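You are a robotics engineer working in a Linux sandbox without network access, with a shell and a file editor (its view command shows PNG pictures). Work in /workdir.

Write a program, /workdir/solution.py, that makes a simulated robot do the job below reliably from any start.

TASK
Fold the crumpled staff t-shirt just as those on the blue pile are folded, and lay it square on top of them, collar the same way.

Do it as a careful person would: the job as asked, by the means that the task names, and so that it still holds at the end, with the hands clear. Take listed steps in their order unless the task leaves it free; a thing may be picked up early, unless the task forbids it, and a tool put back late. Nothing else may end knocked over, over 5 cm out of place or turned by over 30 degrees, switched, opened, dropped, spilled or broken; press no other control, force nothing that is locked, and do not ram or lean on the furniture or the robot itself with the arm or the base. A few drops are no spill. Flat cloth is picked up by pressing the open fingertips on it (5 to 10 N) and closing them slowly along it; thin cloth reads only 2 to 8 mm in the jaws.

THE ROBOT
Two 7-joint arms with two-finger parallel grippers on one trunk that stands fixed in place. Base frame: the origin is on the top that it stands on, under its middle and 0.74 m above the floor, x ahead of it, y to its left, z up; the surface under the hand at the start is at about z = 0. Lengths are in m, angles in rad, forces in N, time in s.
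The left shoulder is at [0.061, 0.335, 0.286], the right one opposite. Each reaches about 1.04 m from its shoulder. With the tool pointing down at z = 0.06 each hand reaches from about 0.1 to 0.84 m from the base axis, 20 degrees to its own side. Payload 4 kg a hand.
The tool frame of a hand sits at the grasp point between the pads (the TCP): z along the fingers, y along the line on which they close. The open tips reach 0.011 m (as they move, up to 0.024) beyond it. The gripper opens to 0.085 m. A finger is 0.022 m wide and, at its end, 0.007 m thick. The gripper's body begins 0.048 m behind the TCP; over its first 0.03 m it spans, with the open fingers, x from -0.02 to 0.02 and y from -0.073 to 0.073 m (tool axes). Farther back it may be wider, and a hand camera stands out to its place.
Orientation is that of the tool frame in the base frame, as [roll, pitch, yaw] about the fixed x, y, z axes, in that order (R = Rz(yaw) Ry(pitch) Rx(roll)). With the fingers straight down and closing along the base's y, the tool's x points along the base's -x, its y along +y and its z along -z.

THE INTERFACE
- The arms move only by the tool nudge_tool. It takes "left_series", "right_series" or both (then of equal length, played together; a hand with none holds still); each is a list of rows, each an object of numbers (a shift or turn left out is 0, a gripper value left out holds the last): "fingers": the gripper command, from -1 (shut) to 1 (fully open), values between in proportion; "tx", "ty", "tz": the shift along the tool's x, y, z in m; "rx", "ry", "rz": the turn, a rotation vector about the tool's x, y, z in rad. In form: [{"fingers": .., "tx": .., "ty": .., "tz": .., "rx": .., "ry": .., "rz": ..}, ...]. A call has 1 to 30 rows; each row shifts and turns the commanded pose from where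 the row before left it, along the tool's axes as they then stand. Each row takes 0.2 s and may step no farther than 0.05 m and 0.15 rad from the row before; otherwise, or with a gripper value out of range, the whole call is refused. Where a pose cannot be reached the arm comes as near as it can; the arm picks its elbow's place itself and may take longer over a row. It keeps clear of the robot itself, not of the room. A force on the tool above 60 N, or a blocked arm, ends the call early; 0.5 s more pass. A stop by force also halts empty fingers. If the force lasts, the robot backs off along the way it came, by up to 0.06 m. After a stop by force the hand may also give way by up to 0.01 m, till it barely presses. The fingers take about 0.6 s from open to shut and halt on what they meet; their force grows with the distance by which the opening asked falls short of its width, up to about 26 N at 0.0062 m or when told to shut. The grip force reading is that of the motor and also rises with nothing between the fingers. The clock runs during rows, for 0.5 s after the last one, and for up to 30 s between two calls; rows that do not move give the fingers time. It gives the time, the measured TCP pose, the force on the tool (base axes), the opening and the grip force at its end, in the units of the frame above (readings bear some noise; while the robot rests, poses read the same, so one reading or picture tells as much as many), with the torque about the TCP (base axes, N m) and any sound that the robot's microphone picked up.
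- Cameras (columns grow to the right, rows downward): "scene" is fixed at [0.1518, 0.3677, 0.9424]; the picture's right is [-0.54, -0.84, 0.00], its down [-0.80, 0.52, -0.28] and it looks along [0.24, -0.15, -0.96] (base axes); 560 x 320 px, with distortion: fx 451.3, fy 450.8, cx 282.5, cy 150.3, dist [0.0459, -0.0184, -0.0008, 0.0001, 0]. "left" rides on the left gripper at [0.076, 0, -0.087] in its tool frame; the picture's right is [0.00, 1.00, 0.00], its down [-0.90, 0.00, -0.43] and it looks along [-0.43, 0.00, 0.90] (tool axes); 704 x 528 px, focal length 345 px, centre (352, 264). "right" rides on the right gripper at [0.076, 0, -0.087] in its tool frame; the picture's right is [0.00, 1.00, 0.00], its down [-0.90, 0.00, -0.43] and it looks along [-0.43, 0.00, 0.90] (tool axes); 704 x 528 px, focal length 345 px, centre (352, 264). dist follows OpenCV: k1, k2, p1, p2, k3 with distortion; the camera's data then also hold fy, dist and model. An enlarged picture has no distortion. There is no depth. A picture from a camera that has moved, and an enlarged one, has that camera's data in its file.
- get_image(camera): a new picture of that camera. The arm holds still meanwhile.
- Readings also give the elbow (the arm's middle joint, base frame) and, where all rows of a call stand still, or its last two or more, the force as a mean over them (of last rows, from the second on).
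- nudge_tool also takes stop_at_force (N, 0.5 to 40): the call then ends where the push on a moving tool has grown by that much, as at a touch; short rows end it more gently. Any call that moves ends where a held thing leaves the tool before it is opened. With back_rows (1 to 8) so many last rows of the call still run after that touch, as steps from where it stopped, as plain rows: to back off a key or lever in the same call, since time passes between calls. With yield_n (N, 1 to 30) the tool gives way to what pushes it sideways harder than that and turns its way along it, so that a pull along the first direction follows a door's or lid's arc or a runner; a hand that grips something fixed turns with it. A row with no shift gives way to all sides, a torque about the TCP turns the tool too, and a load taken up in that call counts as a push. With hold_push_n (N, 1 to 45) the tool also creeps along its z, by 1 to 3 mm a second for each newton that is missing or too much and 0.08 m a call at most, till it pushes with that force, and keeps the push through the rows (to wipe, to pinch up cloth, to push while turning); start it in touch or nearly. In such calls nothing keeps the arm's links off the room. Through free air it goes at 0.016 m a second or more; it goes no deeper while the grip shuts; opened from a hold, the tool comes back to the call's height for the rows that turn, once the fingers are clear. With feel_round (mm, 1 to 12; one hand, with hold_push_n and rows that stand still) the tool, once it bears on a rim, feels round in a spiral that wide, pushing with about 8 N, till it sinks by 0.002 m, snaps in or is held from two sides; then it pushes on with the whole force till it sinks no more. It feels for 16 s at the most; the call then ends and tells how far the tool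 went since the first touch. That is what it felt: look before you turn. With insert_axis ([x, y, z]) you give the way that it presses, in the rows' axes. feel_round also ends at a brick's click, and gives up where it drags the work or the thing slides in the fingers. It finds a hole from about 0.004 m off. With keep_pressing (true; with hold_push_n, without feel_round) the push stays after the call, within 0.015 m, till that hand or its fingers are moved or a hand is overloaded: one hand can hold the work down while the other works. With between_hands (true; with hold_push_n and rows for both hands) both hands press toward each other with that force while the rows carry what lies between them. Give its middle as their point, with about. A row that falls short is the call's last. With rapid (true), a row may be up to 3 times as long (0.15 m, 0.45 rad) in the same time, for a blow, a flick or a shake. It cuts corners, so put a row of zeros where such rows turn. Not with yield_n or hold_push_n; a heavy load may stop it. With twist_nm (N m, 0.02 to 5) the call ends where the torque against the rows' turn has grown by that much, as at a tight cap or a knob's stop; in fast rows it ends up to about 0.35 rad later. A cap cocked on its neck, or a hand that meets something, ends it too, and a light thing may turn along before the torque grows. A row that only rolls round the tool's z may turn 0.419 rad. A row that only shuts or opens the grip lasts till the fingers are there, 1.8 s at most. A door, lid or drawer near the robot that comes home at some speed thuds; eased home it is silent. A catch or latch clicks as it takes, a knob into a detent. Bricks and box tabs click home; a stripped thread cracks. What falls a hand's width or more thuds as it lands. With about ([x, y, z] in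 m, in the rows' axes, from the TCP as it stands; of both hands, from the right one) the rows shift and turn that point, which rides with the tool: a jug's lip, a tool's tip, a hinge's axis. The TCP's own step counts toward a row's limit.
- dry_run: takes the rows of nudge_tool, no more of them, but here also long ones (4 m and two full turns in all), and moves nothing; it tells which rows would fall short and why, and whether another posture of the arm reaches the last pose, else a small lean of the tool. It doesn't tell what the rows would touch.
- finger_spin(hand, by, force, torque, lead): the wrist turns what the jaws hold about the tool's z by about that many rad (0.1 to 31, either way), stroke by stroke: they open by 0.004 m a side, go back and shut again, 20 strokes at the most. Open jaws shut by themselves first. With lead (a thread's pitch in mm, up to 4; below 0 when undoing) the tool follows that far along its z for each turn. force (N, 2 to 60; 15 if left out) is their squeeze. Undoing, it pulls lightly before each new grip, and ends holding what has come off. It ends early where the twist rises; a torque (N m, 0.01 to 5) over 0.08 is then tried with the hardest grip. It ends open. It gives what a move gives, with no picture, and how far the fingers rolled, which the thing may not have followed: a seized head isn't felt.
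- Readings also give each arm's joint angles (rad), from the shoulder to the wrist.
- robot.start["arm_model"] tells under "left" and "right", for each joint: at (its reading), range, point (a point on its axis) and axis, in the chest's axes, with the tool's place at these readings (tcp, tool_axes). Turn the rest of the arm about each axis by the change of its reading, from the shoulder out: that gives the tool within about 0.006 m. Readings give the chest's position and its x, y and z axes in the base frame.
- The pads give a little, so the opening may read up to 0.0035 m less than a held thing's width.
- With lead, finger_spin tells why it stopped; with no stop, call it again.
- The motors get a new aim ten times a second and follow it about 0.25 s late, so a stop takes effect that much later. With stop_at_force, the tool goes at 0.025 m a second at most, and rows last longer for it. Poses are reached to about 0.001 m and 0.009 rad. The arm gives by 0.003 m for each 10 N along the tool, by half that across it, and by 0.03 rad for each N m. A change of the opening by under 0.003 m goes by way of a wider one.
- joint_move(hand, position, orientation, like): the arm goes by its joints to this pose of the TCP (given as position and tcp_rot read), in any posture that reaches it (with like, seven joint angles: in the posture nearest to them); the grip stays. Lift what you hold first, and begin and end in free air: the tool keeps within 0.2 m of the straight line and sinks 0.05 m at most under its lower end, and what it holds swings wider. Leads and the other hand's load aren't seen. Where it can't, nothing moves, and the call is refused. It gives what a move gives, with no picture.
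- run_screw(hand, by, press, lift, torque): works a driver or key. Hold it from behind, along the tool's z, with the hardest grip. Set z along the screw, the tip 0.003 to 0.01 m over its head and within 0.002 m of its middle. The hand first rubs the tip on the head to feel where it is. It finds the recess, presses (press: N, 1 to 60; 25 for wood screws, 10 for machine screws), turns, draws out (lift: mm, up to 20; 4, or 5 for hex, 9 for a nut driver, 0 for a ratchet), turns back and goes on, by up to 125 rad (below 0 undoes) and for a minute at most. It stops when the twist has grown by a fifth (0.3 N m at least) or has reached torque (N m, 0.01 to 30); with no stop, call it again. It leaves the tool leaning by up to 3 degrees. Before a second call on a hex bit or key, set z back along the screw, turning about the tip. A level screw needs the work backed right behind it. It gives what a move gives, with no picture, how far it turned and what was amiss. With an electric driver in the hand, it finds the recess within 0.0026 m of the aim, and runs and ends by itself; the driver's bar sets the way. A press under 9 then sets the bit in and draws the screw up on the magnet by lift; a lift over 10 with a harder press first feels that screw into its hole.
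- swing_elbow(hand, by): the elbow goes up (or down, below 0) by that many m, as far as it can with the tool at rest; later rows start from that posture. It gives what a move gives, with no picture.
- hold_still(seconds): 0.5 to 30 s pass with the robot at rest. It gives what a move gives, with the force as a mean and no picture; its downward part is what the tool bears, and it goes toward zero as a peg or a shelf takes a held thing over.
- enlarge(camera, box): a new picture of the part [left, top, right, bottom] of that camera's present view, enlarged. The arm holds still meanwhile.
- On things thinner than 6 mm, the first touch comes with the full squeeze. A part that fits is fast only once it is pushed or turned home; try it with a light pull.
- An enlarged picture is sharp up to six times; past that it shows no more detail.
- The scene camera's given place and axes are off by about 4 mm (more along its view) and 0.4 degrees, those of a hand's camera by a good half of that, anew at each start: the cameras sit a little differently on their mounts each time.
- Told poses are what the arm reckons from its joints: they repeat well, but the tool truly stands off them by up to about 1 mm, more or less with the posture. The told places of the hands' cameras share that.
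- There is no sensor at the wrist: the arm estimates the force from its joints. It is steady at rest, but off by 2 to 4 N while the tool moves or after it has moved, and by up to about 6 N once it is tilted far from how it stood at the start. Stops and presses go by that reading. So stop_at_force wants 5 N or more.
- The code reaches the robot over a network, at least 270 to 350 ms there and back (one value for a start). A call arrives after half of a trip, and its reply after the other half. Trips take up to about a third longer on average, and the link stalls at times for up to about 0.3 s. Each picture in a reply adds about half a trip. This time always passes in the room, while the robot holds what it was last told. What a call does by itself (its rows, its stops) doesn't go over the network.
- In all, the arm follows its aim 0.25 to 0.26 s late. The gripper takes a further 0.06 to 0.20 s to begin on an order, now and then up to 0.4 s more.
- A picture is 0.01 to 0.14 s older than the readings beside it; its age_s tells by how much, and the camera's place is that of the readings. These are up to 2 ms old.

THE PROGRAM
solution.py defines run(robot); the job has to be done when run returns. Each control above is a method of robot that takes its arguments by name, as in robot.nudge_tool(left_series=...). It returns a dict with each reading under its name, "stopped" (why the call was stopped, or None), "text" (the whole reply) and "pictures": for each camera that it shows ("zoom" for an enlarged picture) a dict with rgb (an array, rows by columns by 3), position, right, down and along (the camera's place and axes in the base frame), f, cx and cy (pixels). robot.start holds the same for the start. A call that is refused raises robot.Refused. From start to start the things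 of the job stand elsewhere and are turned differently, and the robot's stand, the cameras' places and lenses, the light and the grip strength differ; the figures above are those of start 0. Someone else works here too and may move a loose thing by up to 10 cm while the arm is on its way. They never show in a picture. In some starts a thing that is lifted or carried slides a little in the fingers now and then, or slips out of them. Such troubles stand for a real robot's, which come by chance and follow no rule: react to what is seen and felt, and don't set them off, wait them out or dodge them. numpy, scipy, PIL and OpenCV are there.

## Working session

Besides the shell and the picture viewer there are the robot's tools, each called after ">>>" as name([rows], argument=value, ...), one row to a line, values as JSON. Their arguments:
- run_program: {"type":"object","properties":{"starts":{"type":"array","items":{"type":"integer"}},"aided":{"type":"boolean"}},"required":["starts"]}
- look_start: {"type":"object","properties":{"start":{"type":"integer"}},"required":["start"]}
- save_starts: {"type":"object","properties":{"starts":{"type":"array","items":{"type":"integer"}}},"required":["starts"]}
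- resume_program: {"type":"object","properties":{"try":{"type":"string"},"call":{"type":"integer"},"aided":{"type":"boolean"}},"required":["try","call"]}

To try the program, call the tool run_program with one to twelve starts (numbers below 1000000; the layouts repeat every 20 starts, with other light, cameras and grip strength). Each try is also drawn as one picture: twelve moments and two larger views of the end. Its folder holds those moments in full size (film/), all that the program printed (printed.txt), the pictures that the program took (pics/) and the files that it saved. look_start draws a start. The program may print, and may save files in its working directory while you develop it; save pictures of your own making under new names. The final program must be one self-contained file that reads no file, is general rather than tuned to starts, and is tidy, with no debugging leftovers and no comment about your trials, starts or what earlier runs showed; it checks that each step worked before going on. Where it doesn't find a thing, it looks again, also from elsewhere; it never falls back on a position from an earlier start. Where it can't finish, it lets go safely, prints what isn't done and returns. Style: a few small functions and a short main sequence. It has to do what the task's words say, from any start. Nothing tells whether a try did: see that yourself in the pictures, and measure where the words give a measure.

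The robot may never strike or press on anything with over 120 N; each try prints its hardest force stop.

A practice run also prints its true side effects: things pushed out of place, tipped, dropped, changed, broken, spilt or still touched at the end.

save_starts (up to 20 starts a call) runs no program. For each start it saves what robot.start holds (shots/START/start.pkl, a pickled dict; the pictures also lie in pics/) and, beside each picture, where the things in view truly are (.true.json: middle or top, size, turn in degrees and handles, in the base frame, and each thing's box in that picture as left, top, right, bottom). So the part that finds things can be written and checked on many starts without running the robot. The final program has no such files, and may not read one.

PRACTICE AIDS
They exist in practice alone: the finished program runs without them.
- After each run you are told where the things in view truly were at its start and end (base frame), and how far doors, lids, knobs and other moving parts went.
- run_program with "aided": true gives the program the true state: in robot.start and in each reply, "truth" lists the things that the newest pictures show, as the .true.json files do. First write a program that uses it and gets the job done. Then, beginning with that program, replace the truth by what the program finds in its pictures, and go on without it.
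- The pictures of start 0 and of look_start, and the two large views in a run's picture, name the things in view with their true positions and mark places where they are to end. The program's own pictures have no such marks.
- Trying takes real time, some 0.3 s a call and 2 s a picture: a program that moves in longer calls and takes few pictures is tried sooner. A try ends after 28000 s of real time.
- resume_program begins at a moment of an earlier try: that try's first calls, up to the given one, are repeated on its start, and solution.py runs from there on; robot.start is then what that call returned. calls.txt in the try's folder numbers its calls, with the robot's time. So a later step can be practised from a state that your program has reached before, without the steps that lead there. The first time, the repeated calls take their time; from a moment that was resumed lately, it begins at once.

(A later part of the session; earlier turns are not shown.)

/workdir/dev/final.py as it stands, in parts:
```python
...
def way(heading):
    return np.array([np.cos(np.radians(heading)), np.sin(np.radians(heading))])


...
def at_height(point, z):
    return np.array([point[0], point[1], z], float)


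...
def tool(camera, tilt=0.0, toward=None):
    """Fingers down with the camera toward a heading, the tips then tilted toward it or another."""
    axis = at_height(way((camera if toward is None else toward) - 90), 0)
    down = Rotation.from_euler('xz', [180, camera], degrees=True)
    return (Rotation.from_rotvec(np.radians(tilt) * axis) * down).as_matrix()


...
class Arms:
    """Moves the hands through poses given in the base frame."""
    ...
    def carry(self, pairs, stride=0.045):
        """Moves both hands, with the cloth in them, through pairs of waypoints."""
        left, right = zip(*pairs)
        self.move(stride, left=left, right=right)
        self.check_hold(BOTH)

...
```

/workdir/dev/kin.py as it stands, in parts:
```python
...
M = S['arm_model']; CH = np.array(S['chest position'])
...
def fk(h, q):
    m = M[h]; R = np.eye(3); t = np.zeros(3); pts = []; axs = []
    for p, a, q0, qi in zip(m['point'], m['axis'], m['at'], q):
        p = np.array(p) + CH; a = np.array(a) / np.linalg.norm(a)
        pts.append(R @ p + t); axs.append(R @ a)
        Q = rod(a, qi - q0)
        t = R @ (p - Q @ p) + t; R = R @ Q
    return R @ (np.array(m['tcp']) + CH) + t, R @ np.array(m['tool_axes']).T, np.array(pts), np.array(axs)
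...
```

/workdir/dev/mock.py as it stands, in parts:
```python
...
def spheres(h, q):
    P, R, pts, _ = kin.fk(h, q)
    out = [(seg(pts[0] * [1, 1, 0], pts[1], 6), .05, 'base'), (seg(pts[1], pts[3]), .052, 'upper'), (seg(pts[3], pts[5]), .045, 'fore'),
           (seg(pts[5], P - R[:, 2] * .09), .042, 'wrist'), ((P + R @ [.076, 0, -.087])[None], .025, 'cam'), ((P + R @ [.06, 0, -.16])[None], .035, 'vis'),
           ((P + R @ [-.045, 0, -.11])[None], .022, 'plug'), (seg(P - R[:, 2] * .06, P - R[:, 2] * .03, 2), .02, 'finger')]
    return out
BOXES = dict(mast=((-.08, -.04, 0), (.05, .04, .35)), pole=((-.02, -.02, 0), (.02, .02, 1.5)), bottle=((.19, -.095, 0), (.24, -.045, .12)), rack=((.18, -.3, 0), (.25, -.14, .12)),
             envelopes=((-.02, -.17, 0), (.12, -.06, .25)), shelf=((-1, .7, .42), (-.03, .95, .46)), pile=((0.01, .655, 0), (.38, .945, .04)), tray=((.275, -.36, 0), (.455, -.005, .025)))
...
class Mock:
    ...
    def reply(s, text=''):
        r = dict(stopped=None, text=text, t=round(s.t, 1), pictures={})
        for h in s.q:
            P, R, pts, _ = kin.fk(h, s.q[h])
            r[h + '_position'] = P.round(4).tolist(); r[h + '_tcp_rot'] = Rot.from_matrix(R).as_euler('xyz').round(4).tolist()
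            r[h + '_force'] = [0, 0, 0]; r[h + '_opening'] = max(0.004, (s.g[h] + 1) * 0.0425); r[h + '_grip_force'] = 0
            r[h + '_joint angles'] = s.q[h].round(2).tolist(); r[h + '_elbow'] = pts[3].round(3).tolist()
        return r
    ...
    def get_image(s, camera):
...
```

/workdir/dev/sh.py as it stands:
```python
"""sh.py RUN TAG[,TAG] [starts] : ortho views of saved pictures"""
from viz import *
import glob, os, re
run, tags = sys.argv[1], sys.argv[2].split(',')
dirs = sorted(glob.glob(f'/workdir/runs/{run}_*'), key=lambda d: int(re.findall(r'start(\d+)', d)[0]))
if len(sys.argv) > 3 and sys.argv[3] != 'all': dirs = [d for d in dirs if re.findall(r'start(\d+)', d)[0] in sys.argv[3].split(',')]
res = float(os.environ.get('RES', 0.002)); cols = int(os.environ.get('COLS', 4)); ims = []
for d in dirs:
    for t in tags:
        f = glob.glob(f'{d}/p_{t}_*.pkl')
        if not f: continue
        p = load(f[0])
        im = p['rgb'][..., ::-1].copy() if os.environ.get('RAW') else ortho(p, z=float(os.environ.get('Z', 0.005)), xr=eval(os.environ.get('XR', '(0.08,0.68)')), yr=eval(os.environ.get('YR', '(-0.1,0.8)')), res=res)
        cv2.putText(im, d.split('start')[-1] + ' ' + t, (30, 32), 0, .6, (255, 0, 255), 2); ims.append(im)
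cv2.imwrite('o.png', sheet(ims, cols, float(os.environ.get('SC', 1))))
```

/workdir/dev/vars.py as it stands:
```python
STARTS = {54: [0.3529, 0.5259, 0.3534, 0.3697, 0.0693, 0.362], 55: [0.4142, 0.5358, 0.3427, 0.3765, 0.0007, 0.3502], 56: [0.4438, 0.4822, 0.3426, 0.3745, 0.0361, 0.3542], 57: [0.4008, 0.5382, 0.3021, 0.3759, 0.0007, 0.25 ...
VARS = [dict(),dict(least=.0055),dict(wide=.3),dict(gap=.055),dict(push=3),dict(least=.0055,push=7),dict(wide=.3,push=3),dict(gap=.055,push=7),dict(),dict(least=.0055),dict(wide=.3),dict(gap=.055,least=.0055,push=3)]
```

View /workdir/dev/o.png

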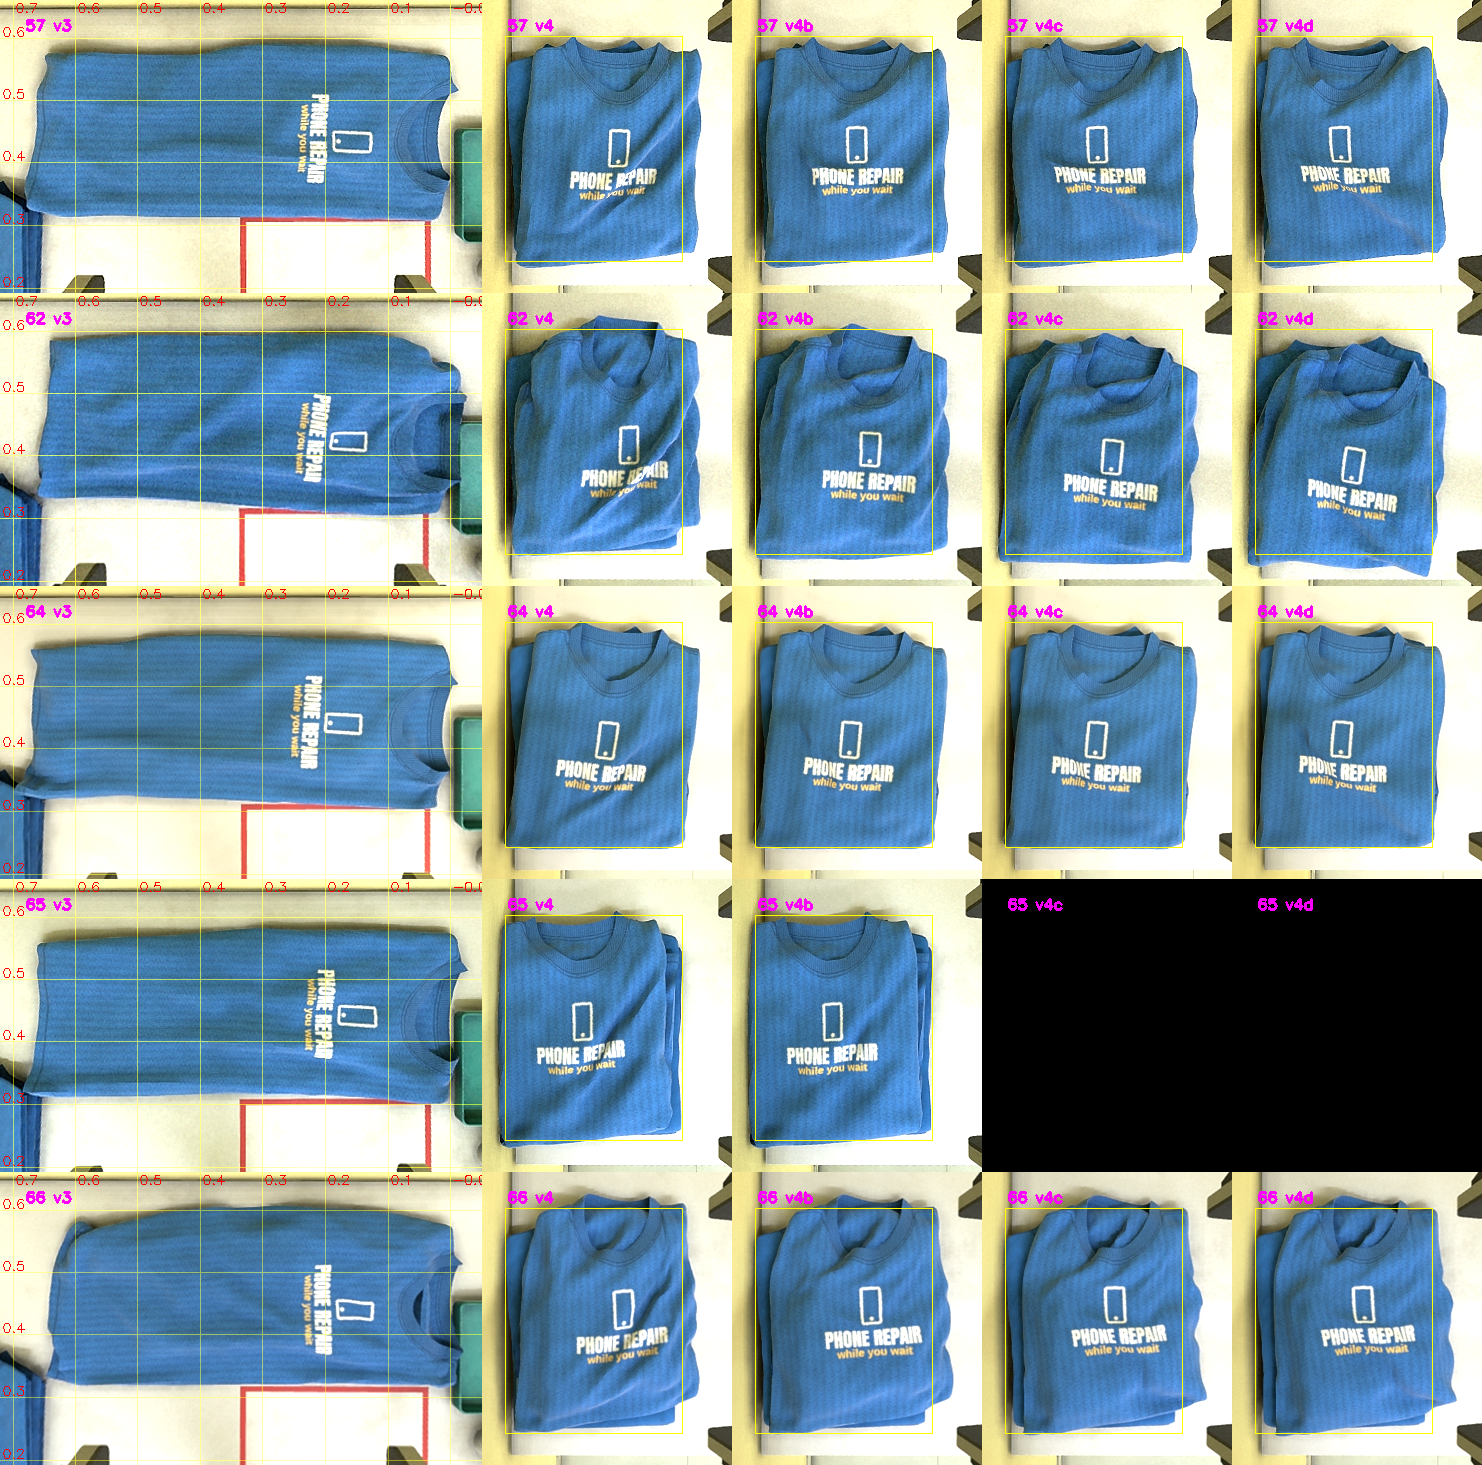

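View /workdir/runs/022_start63/film.png

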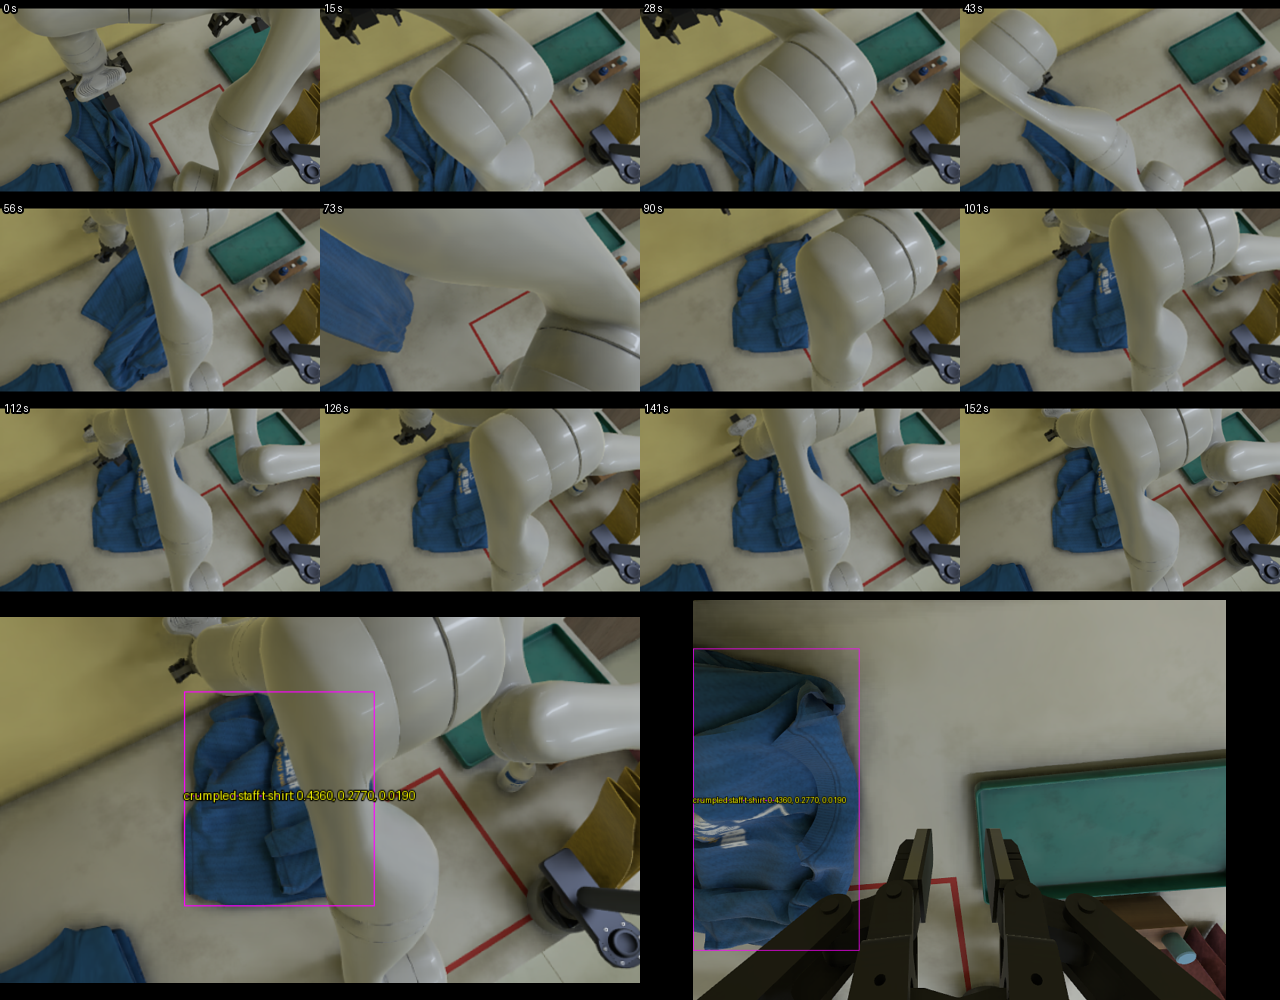

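```bash
cd /workdir/dev && for d in ../runs/022_start* ../runs/020_start4*; do echo $d; grep 'turn_over/<module>' $d/log.txt | sed -n 3,4p | sed 's/.*| l/l/' | cut -c1-200; done;  XR='(0.15,0.66)' YR='(-0.05,0.62)' RES=0.0017 COLS=4 python3 sh.py 022 v2
```

```text
../runs/022_start54
l [0.3267, 0.4139, 0.2503] F [-0.3, -0.3, 0.1] o 0.0029 q [-0.1, 0.0, 0.3, 2.0, -0.1, 1.2, -0.6] | r [0.5751, 0.2618, 0.2588] F [-3.8, 1.6, -1.0] o 0.0024 q [0.7, 0.7, -0.1, 1.6, 0.6, -0.3, -0.4] 
l [0.2925, 0.1401, 0.0326] F [-2.0, 1.9, 1.5] o 0.0029 q [1.4, 0.9, 0.4, 1.9, 0.3, 1.0, -2.6] | r [0.5722, 0.0599, 0.0322] F [-2.7, 2.2, 3.5] o 0.0024 q [0.2, 1.1, -0.1, 1.8, 1.2, -0.8, -0.3] 
../runs/022_start55
l [0.33, 0.415, 0.2497] F [1.8, 0.0, -1.3] o 0.0032 q [-0.2, 0.1, 0.2, 2.0, -0.1, 1.2, -0.6] | r [0.5773, 0.2615, 0.2584] F [-1.2, -1.7, -1.1] o 0.0056 q [0.7, 0.7, -0.1, 1.6, 0.6, -0.3, -0.4] 
l [0.2952, 0.139, 0.0311] F [4.3, -0.1, 0.8] o 0.0032 q [1.4, 0.9, 0.3, 1.9, 0.3, 1.0, -2.7] | r [0.5715, 0.0598, 0.0321] F [0.4, -0.8, 3.4] o 0.0059 q [0.2, 1.1, -0.1, 1.8, 1.2, -0.8, -0.3] 
../runs/022_start56
l [0.3272, 0.4156, 0.2494] F [3.0, -2.0, -2.0] o 0.0028 q [-0.2, 0.1, 0.1, 2.0, -0.1, 1.1, -0.6] | r [0.5754, 0.2588, 0.2603] F [-0.9, 0.8, 1.6] o 0.002 q [0.7, 0.7, -0.1, 1.6, 0.6, -0.3, -0.4] 
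l [0.2916, 0.1402, 0.0325] F [3.8, -1.6, 2.8] o 0.0028 q [1.3, 0.9, 0.2, 1.9, 0.4, 1.0, -2.7] | r [0.5714, 0.06, 0.0322] F [-1.6, 4.3, 4.8] o 0.002 q [0.2, 1.1, -0.1, 1.8, 1.2, -0.8, -0.3] 
../runs/022_start57
l [0.3291, 0.4124, 0.2497] F [3.6, -1.7, 0.5] o 0.0042 q [-0.2, 0.1, 0.2, 2.0, -0.1, 1.2, -0.6] | r [0.5757, 0.2623, 0.2571] F [-3.1, 0.4, -1.9] o 0.0049 q [0.7, 0.7, -0.1, 1.6, 0.6, -0.3, -0.4] 
l [0.2979, 0.1396, 0.0312] F [4.1, 1.9, 0.8] o 0.0042 q [1.4, 0.9, 0.3, 1.9, 0.3, 1.0, -2.6] | r [0.5714, 0.0593, 0.033] F [-3.6, 2.5, 0.3] o 0.0049 q [0.3, 1.1, -0.0, 1.8, 1.2, -0.8, -0.3] 
../runs/022_start58
l [0.3264, 0.4147, 0.2503] F [2.8, -4.0, -0.2] o 0.004 q [-0.0, 0.0, 0.3, 2.0, -0.1, 1.2, -0.6] | r [0.5758, 0.2607, 0.2578] F [-0.8, 0.7, 3.2] o 0.004 q [0.7, 0.7, -0.1, 1.6, 0.6, -0.3, -0.4] 
l [0.2913, 0.1406, 0.0318] F [2.7, -1.7, 1.6] o 0.004 q [1.4, 0.9, 0.4, 1.9, 0.3, 1.0, -2.6] | r [0.5722, 0.0608, 0.0345] F [-2.0, 2.1, 6.6] o 0.004 q [0.2, 1.1, -0.1, 1.8, 1.2, -0.8, -0.3] 
../runs/022_start59
l [0.3272, 0.4142, 0.2494] F [3.4, -0.8, -1.3] o 0.0051 q [-0.3, 0.1, 0.1, 2.0, -0.1, 1.2, -0.6] | r [0.5743, 0.2603, 0.257] F [-2.4, -0.4, 2.5] o 0.0032 q [0.7, 0.7, -0.1, 1.6, 0.6, -0.3, -0.4] 
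l [0.2955, 0.1402, 0.0312] F [0.4, 1.4, 1.6] o 0.0051 q [1.3, 0.9, 0.2, 1.9, 0.4, 1.0, -2.8] | r [0.5743, 0.0609, 0.0336] F [-1.7, 2.1, 5.3] o 0.0032 q [0.3, 1.1, -0.0, 1.8, 1.2, -0.9, -0.3] 
../runs/022_start61
l [0.3266, 0.4126, 0.2494] F [1.4, -1.4, 1.3] o 0.0032 q [-0.3, 0.1, 0.1, 2.0, -0.1, 1.2, -0.6] | r [0.5759, 0.2601, 0.2581] F [-1.2, 1.9, 0.2] o 0.0051 q [0.7, 0.7, -0.0, 1.6, 0.6, -0.4, -0.5] 
l [0.2913, 0.1415, 0.0323] F [2.7, 2.3, 6.2] o 0.0032 q [1.3, 0.9, 0.2, 1.9, 0.4, 1.0, -2.8] | r [0.5706, 0.0593, 0.0347] F [-1.5, 3.3, 4.0] o 0.0056 q [0.3, 1.0, -0.0, 1.8, 1.2, -0.8, -0.3] 
../runs/022_start62
l [0.3294, 0.4131, 0.2504] F [1.4, -2.6, -1.1] o 0.0032 q [-0.2, 0.1, 0.2, 2.0, -0.1, 1.2, -0.6] | r [0.5768, 0.2613, 0.258] F [-3.6, 0.9, 2.9] o 0.0056 q [0.7, 0.7, -0.1, 1.6, 0.6, -0.3, -0.4] 
l [0.2934, 0.1378, 0.0325] F [2.8, -1.8, 1.7] o 0.0032 q [1.4, 0.9, 0.3, 1.9, 0.3, 1.0, -2.7] | r [0.5715, 0.0601, 0.0331] F [-2.9, 3.1, 8.4] o 0.0059 q [0.2, 1.1, -0.1, 1.8, 1.2, -0.8, -0.3] 
../runs/022_start63
l [0.3262, 0.4178, 0.2508] F [4.2, -2.4, -0.1] o 0.0032 q [-0.3, 0.1, 0.1, 2.0, -0.1, 1.2, -0.6] | r [0.5742, 0.2612, 0.2585] F [-5.1, 3.1, -1.9] o 0.0044 q [0.7, 0.7, -0.1, 1.6, 0.6, -0.4, -0.5] 
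l [0.3, 0.2238, 0.0925] F [3.2, -2.1, -1.9] o 0.0032 q [1.0, 0.5, 0.2, 2.3, 0.5, 0.7, -2.5] | r [0.5714, 0.1291, 0.0966] F [-5.1, 1.9, -1.0] o 0.004 q [0.4, 0.9, -0.1, 1.8, 1.0, -0.8, -0.4] stopped in
../runs/022_start64
l [0.3266, 0.4167, 0.2504] F [-0.3, -1.1, 1.2] o 0.0045 q [-0.3, 0.0, 0.1, 2.0, -0.1, 1.1, -0.6] | r [0.5755, 0.2603, 0.2585] F [-4.2, 1.1, 4.3] o 0.0038 q [0.7, 0.7, -0.1, 1.6, 0.6, -0.3, -0.4] 
l [0.29, 0.1406, 0.0317] F [1.6, 4.6, 1.9] o 0.0048 q [1.3, 0.9, 0.2, 1.9, 0.4, 1.0, -2.8] | r [0.5715, 0.0605, 0.0326] F [-3.8, 3.9, 5.5] o 0.0045 q [0.3, 1.1, -0.1, 1.8, 1.2, -0.8, -0.3] 
../runs/022_start65
l [0.3236, 0.4148, 0.2503] F [2.1, -1.7, 0.6] o 0.0031 q [-0.1, 0.0, 0.3, 2.0, -0.1, 1.2, -0.6] | r [0.5763, 0.2605, 0.2566] F [-3.6, 4.1, -0.6] o 0.0043 q [0.7, 0.7, -0.1, 1.6, 0.6, -0.4, -0.4] 
l [0.291, 0.1421, 0.0327] F [2.7, 1.9, 5.5] o 0.0031 q [1.4, 0.9, 0.3, 1.9, 0.3, 1.0, -2.6] | r [0.5728, 0.0596, 0.034] F [-3.0, 4.6, 4.2] o 0.0043 q [0.3, 1.0, -0.0, 1.8, 1.2, -0.8, -0.3] 
../runs/022_start66
l [0.3291, 0.4137, 0.2499] F [1.5, 0.3, -1.0] o 0.0032 q [-0.2, 0.1, 0.1, 2.0, -0.1, 1.2, -0.6] | r [0.5769, 0.26, 0.2578] F [-2.2, 0.4, 2.1] o 0.0052 q [0.7, 0.7, -0.1, 1.6, 0.6, -0.3, -0.5] 
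l [0.2936, 0.1408, 0.0314] F [4.6, 0.4, 7.2] o 0.0032 q [1.3, 0.9, 0.2, 1.9, 0.4, 1.0, -2.7] | r [0.5713, 0.06, 0.0328] F [-1.7, 2.0, 5.2] o 0.0056 q [0.3, 1.1, -0.1, 1.8, 1.2, -0.8, -0.3] 
../runs/020_start42
l [0.328, 0.4148, 0.2493] F [4.5, -1.5, -0.3] o 0.0032 q [-0.2, 0.1, 0.2, 2.0, -0.1, 1.1, -0.6] | r [0.5763, 0.2593, 0.2594] F [-1.3, -1.6, 1.4] o 0.0043 q [0.7, 0.7, -0.1, 1.6, 0.6, -0.4, -0.4] 
l [0.2922, 0.1418, 0.0319] F [3.0, 1.9, 1.8] o 0.0032 q [1.3, 0.9, 0.2, 1.9, 0.4, 1.0, -2.7] | r [0.5719, 0.0594, 0.0344] F [-2.6, 1.5, 4.8] o 0.0048 q [0.3, 1.0, -0.0, 1.8, 1.2, -0.8, -0.3] 
../runs/020_start43
l [0.3131, 0.4268, 0.2502] F [1.6, -3.5, 1.2] o 0.0027 q [-0.3, 0.0, 0.2, 2.0, -0.1, 1.2, -0.6] | r [0.5747, 0.2609, 0.2563] F [-1.8, 0.4, -0.5] o 0.0042 q [0.7, 0.7, -0.1, 1.6, 0.6, -0.3, -0.4] 
l [0.2754, 0.1454, 0.0332] F [3.0, 3.3, 3.1] o 0.0027 q [1.3, 0.9, 0.2, 1.9, 0.4, 1.0, -2.8] | r [0.5722, 0.0604, 0.0346] F [-2.8, 3.4, 3.5] o 0.0042 q [0.2, 1.1, -0.1, 1.8, 1.2, -0.8, -0.3] 
../runs/020_start44
l [0.3203, 0.4164, 0.2497] F [4.7, -1.4, 0.5] o 0.0036 q [-0.2, 0.0, 0.2, 2.0, -0.1, 1.2, -0.6] | r [0.5773, 0.2618, 0.257] F [-3.9, 0.3, -0.3] o 0.0056 q [0.7, 0.7, -0.0, 1.6, 0.6, -0.4, -0.5] 
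l [0.2883, 0.1423, 0.0321] F [2.7, 2.5, 3.2] o 0.0036 q [1.3, 0.9, 0.2, 1.9, 0.4, 1.0, -2.7] | r [0.5714, 0.0587, 0.0322] F [-3.0, 0.6, 1.9] o 0.0056 q [0.3, 1.1, -0.0, 1.8, 1.2, -0.9, -0.3] 
../runs/020_start45
l [0.3239, 0.4158, 0.2511] F [0.0, -5.8, -0.4] o 0.0052 q [-0.1, 0.0, 0.3, 2.0, -0.1, 1.2, -0.6] | r [0.575, 0.2602, 0.2585] F [-2.7, -1.6, 2.2] o 0.004 q [0.7, 0.7, -0.1, 1.6, 0.6, -0.3, -0.4] 
l [0.2881, 0.1422, 0.0327] F [5.2, -1.3, 4.0] o 0.0052 q [1.4, 0.9, 0.3, 1.9, 0.3, 1.0, -2.7] | r [0.5729, 0.0601, 0.0322] F [-1.8, -1.0, 3.0] o 0.004 q [0.2, 1.1, -0.1, 1.8, 1.2, -0.8, -0.3] 
../runs/020_start46
l [0.3115, 0.4266, 0.2492] F [2.9, -1.6, -0.8] o 0.0044 q [-0.2, 0.0, 0.2, 2.0, -0.1, 1.1, -0.6] | r [0.5769, 0.2618, 0.2575] F [-2.6, 3.3, -1.4] o 0.0065 q [0.7, 0.7, -0.1, 1.6, 0.6, -0.4, -0.4] 
l [0.2759, 0.1466, 0.0312] F [2.9, -0.9, 0.8] o 0.0041 q [1.3, 0.9, 0.2, 1.9, 0.4, 1.0, -2.8] | r [0.5726, 0.0596, 0.0344] F [-1.5, 3.4, 1.3] o 0.0068 q [0.3, 1.0, -0.0, 1.8, 1.2, -0.8, -0.3] 
../runs/020_start48
l [0.3248, 0.4173, 0.2507] F [0.8, -0.8, 0.1] o 0.0032 q [-0.1, 0.0, 0.3, 2.0, -0.1, 1.2, -0.6] | r [0.5744, 0.2603, 0.2593] F [-2.9, -1.7, -1.5] o 0.0041 q [0.7, 0.7, -0.1, 1.6, 0.6, -0.3, -0.4] 
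l [0.2901, 0.1404, 0.0308] F [1.8, -1.1, 2.7] o 0.0032 q [1.4, 0.9, 0.3, 1.9, 0.3, 1.0, -2.7] | r [0.572, 0.0591, 0.034] F [-2.8, 1.9, 2.5] o 0.0041 q [0.2, 1.1, -0.1, 1.8, 1.2, -0.8, -0.3] 
../runs/020_start49
l [0.326, 0.4145, 0.2501] F [2.4, -2.2, 2.7] o 0.0041 q [0.1, 0.0, 0.5, 2.0, -0.1, 1.2, -0.6] | r [0.5757, 0.2613, 0.2583] F [-2.7, 3.3, -1.4] o 0.0052 q [0.7, 0.7, -0.1, 1.6, 0.6, -0.3, -0.4] 
l [0.2927, 0.1411, 0.0309] F [3.5, -1.1, 2.3] o 0.0041 q [1.5, 1.0, 0.5, 1.9, 0.1, 0.9, -2.5] | r [0.5716, 0.0587, 0.0316] F [-3.3, 4.2, 0.5] o 0.0052 q [0.2, 1.1, -0.1, 1.8, 1.2, -0.8, -0.3] 
```

View /workdir/dev/o.png

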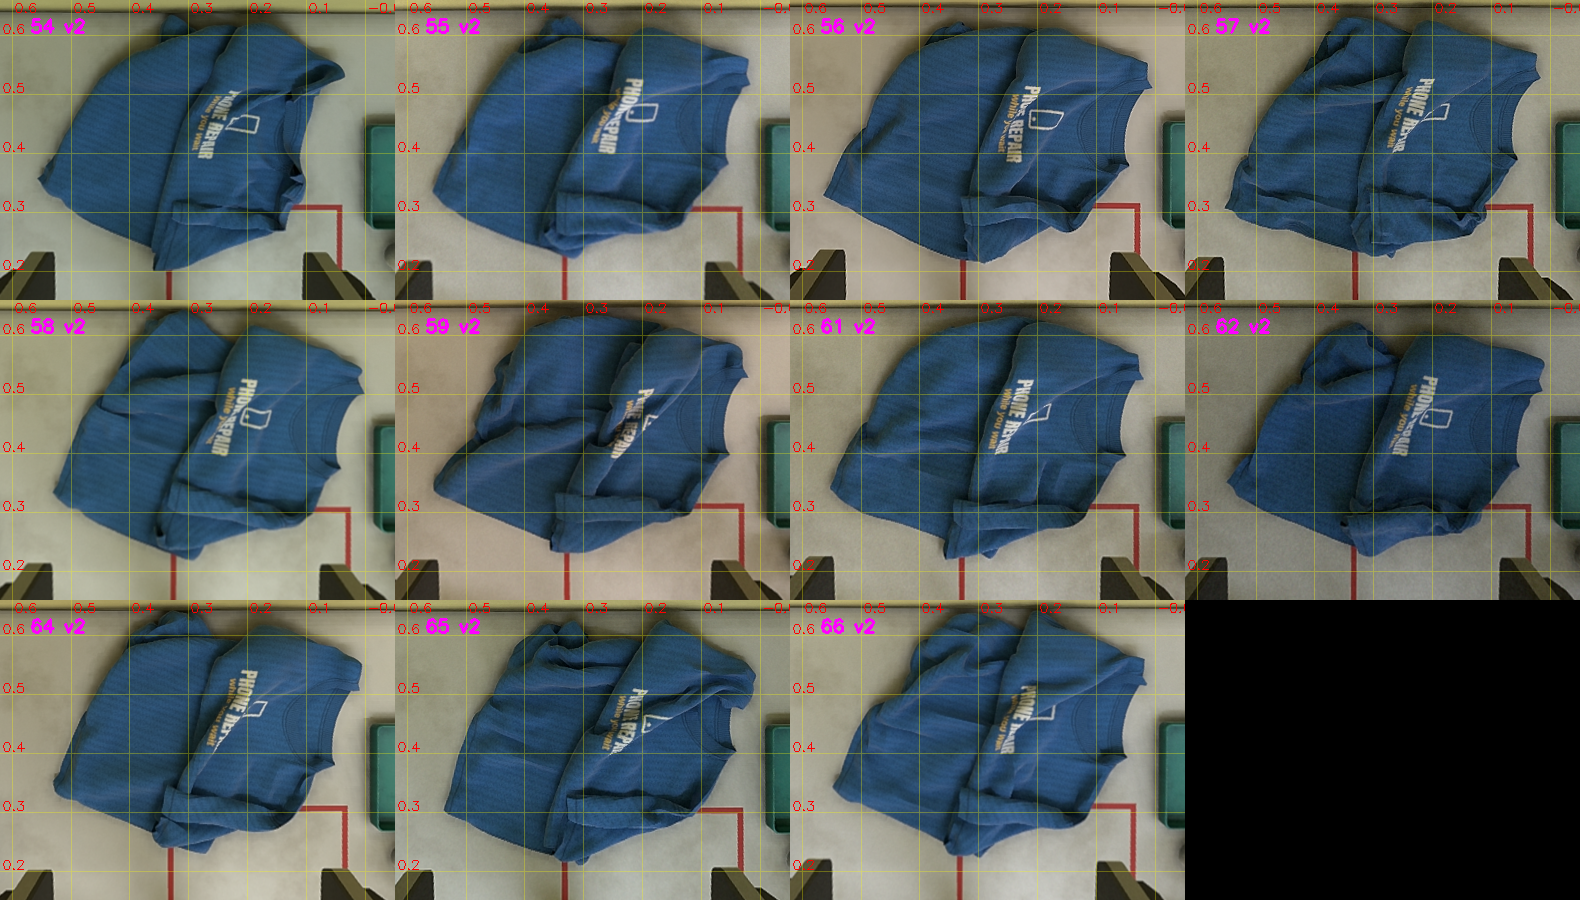

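```bash
cd /workdir/dev && cat > t9.py <<'EOF'
from mock import *
os.chdir('/tmp/mock'); import warnings; warnings.simplefilter('ignore')
src=open('/workdir/solution.py').read(); ns={}; exec(src,ns); m=Mock(63)
oc=Mock.check
def check(s,warn):
    f,names=sys._getframe(),[]
    while f: names.append(f.f_code.co_name); f=f.f_back
    if 'turn_over' in names and 'carry' in names:
        S={h:spheres(h,s.q[h]) for h in s.q}
        best=sorted((np.linalg.norm(p[:,None]-p2[None],axis=2).min()-r-r2,n,n2) for p,r,n in S['left'] for p2,r2,n2 in S['right'])[:2]
        bx=sorted((np.linalg.norm(np.maximum(0,np.maximum(np.array(lo)-p,p-np.array(hi))),axis=1).min()-r,n,k) for p,r,n in S['left'] if n!='base' for k,(lo,hi) in BOXES.items())[:1]
        P,R,pts,_=kin.fk('left',s.q['left'])
        print(P.round(3),s.q['left'].round(2),'elbow',pts[3].round(2),'wrist',pts[5].round(2),[(round(float(d),3),a,b) for d,a,b in best+bx])
    oc(s,warn)
Mock.check=check; ns['run'](m)
EOF
python3 t9.py | tail -22; python3 -c "
import kin,numpy as np; print(kin.M['left']['range'])"; grep -n '' ../runs/022_start63/calls.txt | sed -n 20,40p; grep 'turn_over/<module>' ../runs/022_start63/log.txt | sed -n 4p
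```

```text
[0.34  0.424 0.54 ] [ 0.06 -0.21  0.04  1.37  0.33  1.71 -0.83] elbow [-0.03  0.34  0.7 ] wrist [0.26 0.33 0.82] [(0.214, 'wrist', 'wrist'), (0.222, 'wrist', 'cam'), (0.243, 'upper', 'mast')]
[0.333 0.398 0.516] [ 0.07 -0.22 -0.02  1.44  0.31  1.7  -0.94] elbow [-0.03  0.34  0.7 ] wrist [0.26 0.31 0.8 ] [(0.214, 'wrist', 'wrist'), (0.222, 'wrist', 'cam'), (0.243, 'upper', 'mast')]
[0.326 0.372 0.492] [ 0.08 -0.23 -0.08  1.52  0.29  1.68 -1.05] elbow [-0.03  0.34  0.7 ] wrist [0.26 0.29 0.78] [(0.215, 'wrist', 'wrist'), (0.223, 'wrist', 'cam'), (0.243, 'upper', 'mast')]
[0.319 0.346 0.468] [ 0.1  -0.23 -0.14  1.58  0.27  1.66 -1.16] elbow [-0.04  0.34  0.7 ] wrist [0.26 0.27 0.76] [(0.215, 'wrist', 'wrist'), (0.223, 'wrist', 'cam'), (0.243, 'upper', 'mast')]
[0.312 0.32  0.444] [ 0.11 -0.22 -0.2   1.65  0.24  1.63 -1.27] elbow [-0.03  0.35  0.7 ] wrist [0.26 0.25 0.74] [(0.216, 'wrist', 'wrist'), (0.224, 'wrist', 'cam'), (0.243, 'upper', 'mast')]
[0.305 0.293 0.42 ] [ 0.12 -0.21 -0.25  1.7   0.21  1.59 -1.37] elbow [-0.03  0.35  0.7 ] wrist [0.26 0.23 0.72] [(0.216, 'wrist', 'wrist'), (0.224, 'wrist', 'cam'), (0.238, 'fore', 'pole')]
[0.309 0.313 0.392] [ 0.1  -0.21 -0.16  1.78  0.16  1.5  -1.27] elbow [-0.03  0.34  0.7 ] wrist [0.28 0.26 0.69] [(0.217, 'wrist', 'wrist'), (0.225, 'wrist', 'cam'), (0.243, 'upper', 'mast')]
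[0.313 0.333 0.363] [ 0.07 -0.19 -0.06  1.86  0.12  1.42 -1.15] elbow [-0.02  0.34  0.7 ] wrist [0.29 0.3  0.67] [(0.218, 'wrist', 'wrist'), (0.225, 'wrist', 'cam'), (0.243, 'upper', 'mast')]
[0.317 0.353 0.335] [ 0.03 -0.16  0.03  1.91  0.08  1.34 -1.03] elbow [-0.01  0.34  0.7 ] wrist [0.3  0.33 0.64] [(0.219, 'wrist', 'wrist'), (0.226, 'wrist', 'cam'), (0.243, 'upper', 'mast')]
[0.321 0.373 0.307] [-0.   -0.11  0.12  1.96  0.04  1.27 -0.9 ] elbow [0.02 0.34 0.7 ] wrist [0.32 0.37 0.62] [(0.22, 'wrist', 'wrist'), (0.227, 'wrist', 'cam'), (0.243, 'upper', 'mast')]
[0.325 0.393 0.278] [-0.05 -0.03  0.21  1.99 -0.01  1.2  -0.75] elbow [0.05 0.33 0.71] wrist [0.33 0.4  0.59] [(0.221, 'wrist', 'wrist'), (0.227, 'wrist', 'cam'), (0.243, 'upper', 'mast')]
[0.33  0.413 0.25 ] [-0.1   0.06  0.28  2.01 -0.07  1.15 -0.6 ] elbow [0.08 0.34 0.71] wrist [0.34 0.44 0.56] [(0.222, 'wrist', 'wrist'), (0.228, 'wrist', 'cam'), (0.243, 'upper', 'mast')]
[0.326 0.388 0.23 ] [-0.03  0.02  0.22  2.11 -0.03  1.03 -0.78] elbow [0.07 0.34 0.71] wrist [0.33 0.4  0.54] [(0.22, 'wrist', 'wrist'), (0.226, 'wrist', 'cam'), (0.243, 'upper', 'mast')]
[0.322 0.363 0.21 ] [ 0.05  0.01  0.15  2.2   0.03  0.92 -0.99] elbow [0.07 0.34 0.71] wrist [0.32 0.35 0.52] [(0.218, 'wrist', 'wrist'), (0.224, 'wrist', 'cam'), (0.243, 'upper', 'mast')]
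[0.318 0.338 0.19 ] [ 0.13  0.03  0.07  2.27  0.11  0.82 -1.24] elbow [0.07 0.33 0.71] wrist [0.31 0.31 0.5 ] [(0.216, 'wrist', 'wrist'), (0.223, 'wrist', 'cam'), (0.243, 'upper', 'mast')]
[0.314 0.313 0.17 ] [ 0.23  0.07 -0.01  2.32  0.22  0.74 -1.53] elbow [0.09 0.33 0.71] wrist [0.29 0.27 0.48] [(0.216, 'wrist', 'wrist'), (0.223, 'wrist', 'cam'), (0.243, 'upper', 'mast')]
[0.31  0.288 0.15 ] [ 0.36  0.13 -0.07  2.36  0.35  0.68 -1.85] elbow [0.11 0.32 0.7 ] wrist [0.28 0.23 0.45] [(0.215, 'wrist', 'wrist'), (0.223, 'wrist', 'cam'), (0.241, 'upper', 'mast')]
[0.306 0.258 0.124] [ 0.59  0.28 -0.09  2.35  0.55  0.69 -2.32] elbow [0.16 0.27 0.69] wrist [0.27 0.16 0.42] [(0.212, 'wrist', 'wrist'), (0.218, 'wrist', 'vis'), (0.216, 'fore', 'mast')]
[0.302 0.229 0.098] [ 0.79  0.45 -0.08  2.3   0.64  0.75 -2.64] elbow [0.19 0.2  0.67] wrist [0.26 0.1  0.38] [(0.209, 'wrist', 'wrist'), (0.214, 'wrist', 'vis'), (0.173, 'fore', 'mast')]
[0.299 0.199 0.071] [ 0.94  0.62 -0.07  2.19  0.65  0.85 -2.82] elbow [0.21 0.13 0.63] wrist [0.25 0.04 0.33] [(0.205, 'fore', 'fore'), (0.207, 'wrist', 'wrist'), (0.133, 'plug', 'bottle')]
[0.295 0.17  0.045] [ 1.06  0.79 -0.05  2.04  0.61  0.96 -2.92] elbow [0.21 0.07 0.58] wrist [ 0.24 -0.02  0.28] [(0.181, 'fore', 'upper'), (0.187, 'wrist', 'upper'), (0.081, 'wrist', 'bottle')]
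[0.294 0.14  0.031] [ 1.13  0.91 -0.04  1.89  0.57  1.08 -2.92] elbow [0.21 0.03 0.55] wrist [ 0.23 -0.07  0.25] [(0.155, 'fore', 'upper'), (0.163, 'wrist', 'upper'), (0.033, 'wrist', 'bottle')]
[[-3.05433, 3.05433], [-2.19911, 2.19911], [-3.05433, 3.05433], [0.03491, 2.53073], [-3.05433, 3.05433], [-2.04204, 2.04204], [-3.05433, 3.05433]]
20:20 52.9 s get_image
21:21 55.8 s nudge_tool
22:22 56.1 s get_image
23:23 58.1 s nudge_tool
24:24 60.4 s nudge_tool
25:25 66.8 s nudge_tool
26:26 70.1 s nudge_tool
27:27 73.0 s nudge_tool
28:28 77.7 s nudge_tool
29:29 81.0 s nudge_tool
30:30 82.3 s hold_still
31:31 83.3 s nudge_tool
32:32 85.8 s nudge_tool
33:33 90.4 s nudge_tool
34:34 90.8 s get_image
35:35 92.6 s nudge_tool
36:36 92.9 s get_image
37:37 95.3 s nudge_tool
38:38 95.6 s get_image
39:39 98.3 s nudge_tool
40:40 98.6 s get_image
  [turn_over/<module>] real 580 t 81.0 | l [0.3, 0.2238, 0.0925] F [3.2, -2.1, -1.9] o 0.0032 q [1.0, 0.5, 0.2, 2.3, 0.5, 0.7, -2.5] | r [0.5714, 0.1291, 0.0966] F [-5.1, 1.9, -1.0] o 0.004 q [0.4, 0.9, -0.1, 1.8, 1.0, -0.8, -0.4] stopped in row 9 (left hand): the force on the tool passed its limit at 60 N (the readings are from after the stop); the commanded pose is now the measured one
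```

```bash
cd /workdir/dev && cat > x1.py <<'EOF'

def run(robot):
    arms = Arms(robot); span = 0.2935
    def pair(point, heading, z, left_tilt, right_tilt, rise=0.015):
        return (at_height(point + span * way(heading + 90), z), tool(heading, left_tilt)), (at_height(point, z + rise), tool(heading, right_tilt))
    try:
        arms.carry([pair((0.574, 0.17), 66, 0.15, 12, 62, 0), pair((0.573, 0.09), 74, 0.045, 40, 60, 0), pair((0.572, 0.06), 74, 0.031, 45, 58, 0)], 0.04)
    except Setback as s: print(s)
    print(arms.reply['text'])
    cv2.imwrite('scene.png', robot.get_image(camera='scene')['pictures']['scene']['rgb'][..., ::-1])
EOF
cat final.py devtail.py vars.py x1.py > ../solution.py
```

```text
(no output)
```

>>> resume_program(try="runs/022_start63", call=28)

```text
start 63: the program ran to its end; ended at 82 s after 2 calls; force stops 0; side effects: staff tee is still touched; picture: runs/023_start63/film.png
truly, at the start (base frame, m): crumpled staff t-shirt middle [0.255, 0.477, 0.021], its own corners (two of the hem, then the upper outer ends) [[0.152, 0.579, 0.002], [0.134, 0.447, 0.001], [0.146, 0.594, 0.025], [0.343, 0.48, 0.027]], the middle of its top edge [0.467, 0.563, 0.002], 26% lying open
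truly, at the end (base frame, m): crumpled staff t-shirt middle [0.439, 0.251, 0.016], its own corners (two of the hem, then the upper outer ends) [[0.61, 0.302, 0.007], [0.329, 0.507, 0.008], [0.287, 0.31, 0.023], [0.563, 0.183, 0.02]], the middle of its top edge [0.48, 0.104, 0.031], 40% lying open
t: 81.3
left_position: [0.2893, 0.1419, 0.0316]
left_tcp_rot: [-3.138, -0.787, 1.285]
left_force: [5.0, -2.2, 2.5]
left_moment: [0.22, 0.06, 0.12]
left_opening: 0.0032
left_grip_force: 27.7
left_joint angles: [1.304, 0.906, 0.199, 1.911, 0.398, 0.998, -2.749]
left_elbow: [0.153, 0.011, 0.544]
right_position: [0.5724, 0.0599, 0.0337]
right_tcp_rot: [-3.14, -1.016, 1.29]
right_force: [-5.9, 4.8, 2.5]
right_moment: [-0.09, 0.2, -0.25]
right_opening: 0.0044
right_grip_force: 27.6
right_joint angles: [0.276, 1.049, -0.035, 1.78, 1.204, -0.845, -0.333]
right_elbow: [0.4118, -0.2361, 0.496]
left joints allow a turn about the tool's z of: [6.283, -1.047]
right joints allow a turn about the tool's z of: [6.283, -3.84]
chest position: [-0.0001, -0.0001, 0.2857]
chest axes: [[1.0, 0.0, 0.0001], [0.0, 1.0, 0.0], [-0.0001, 0.0, 1.0]]
```

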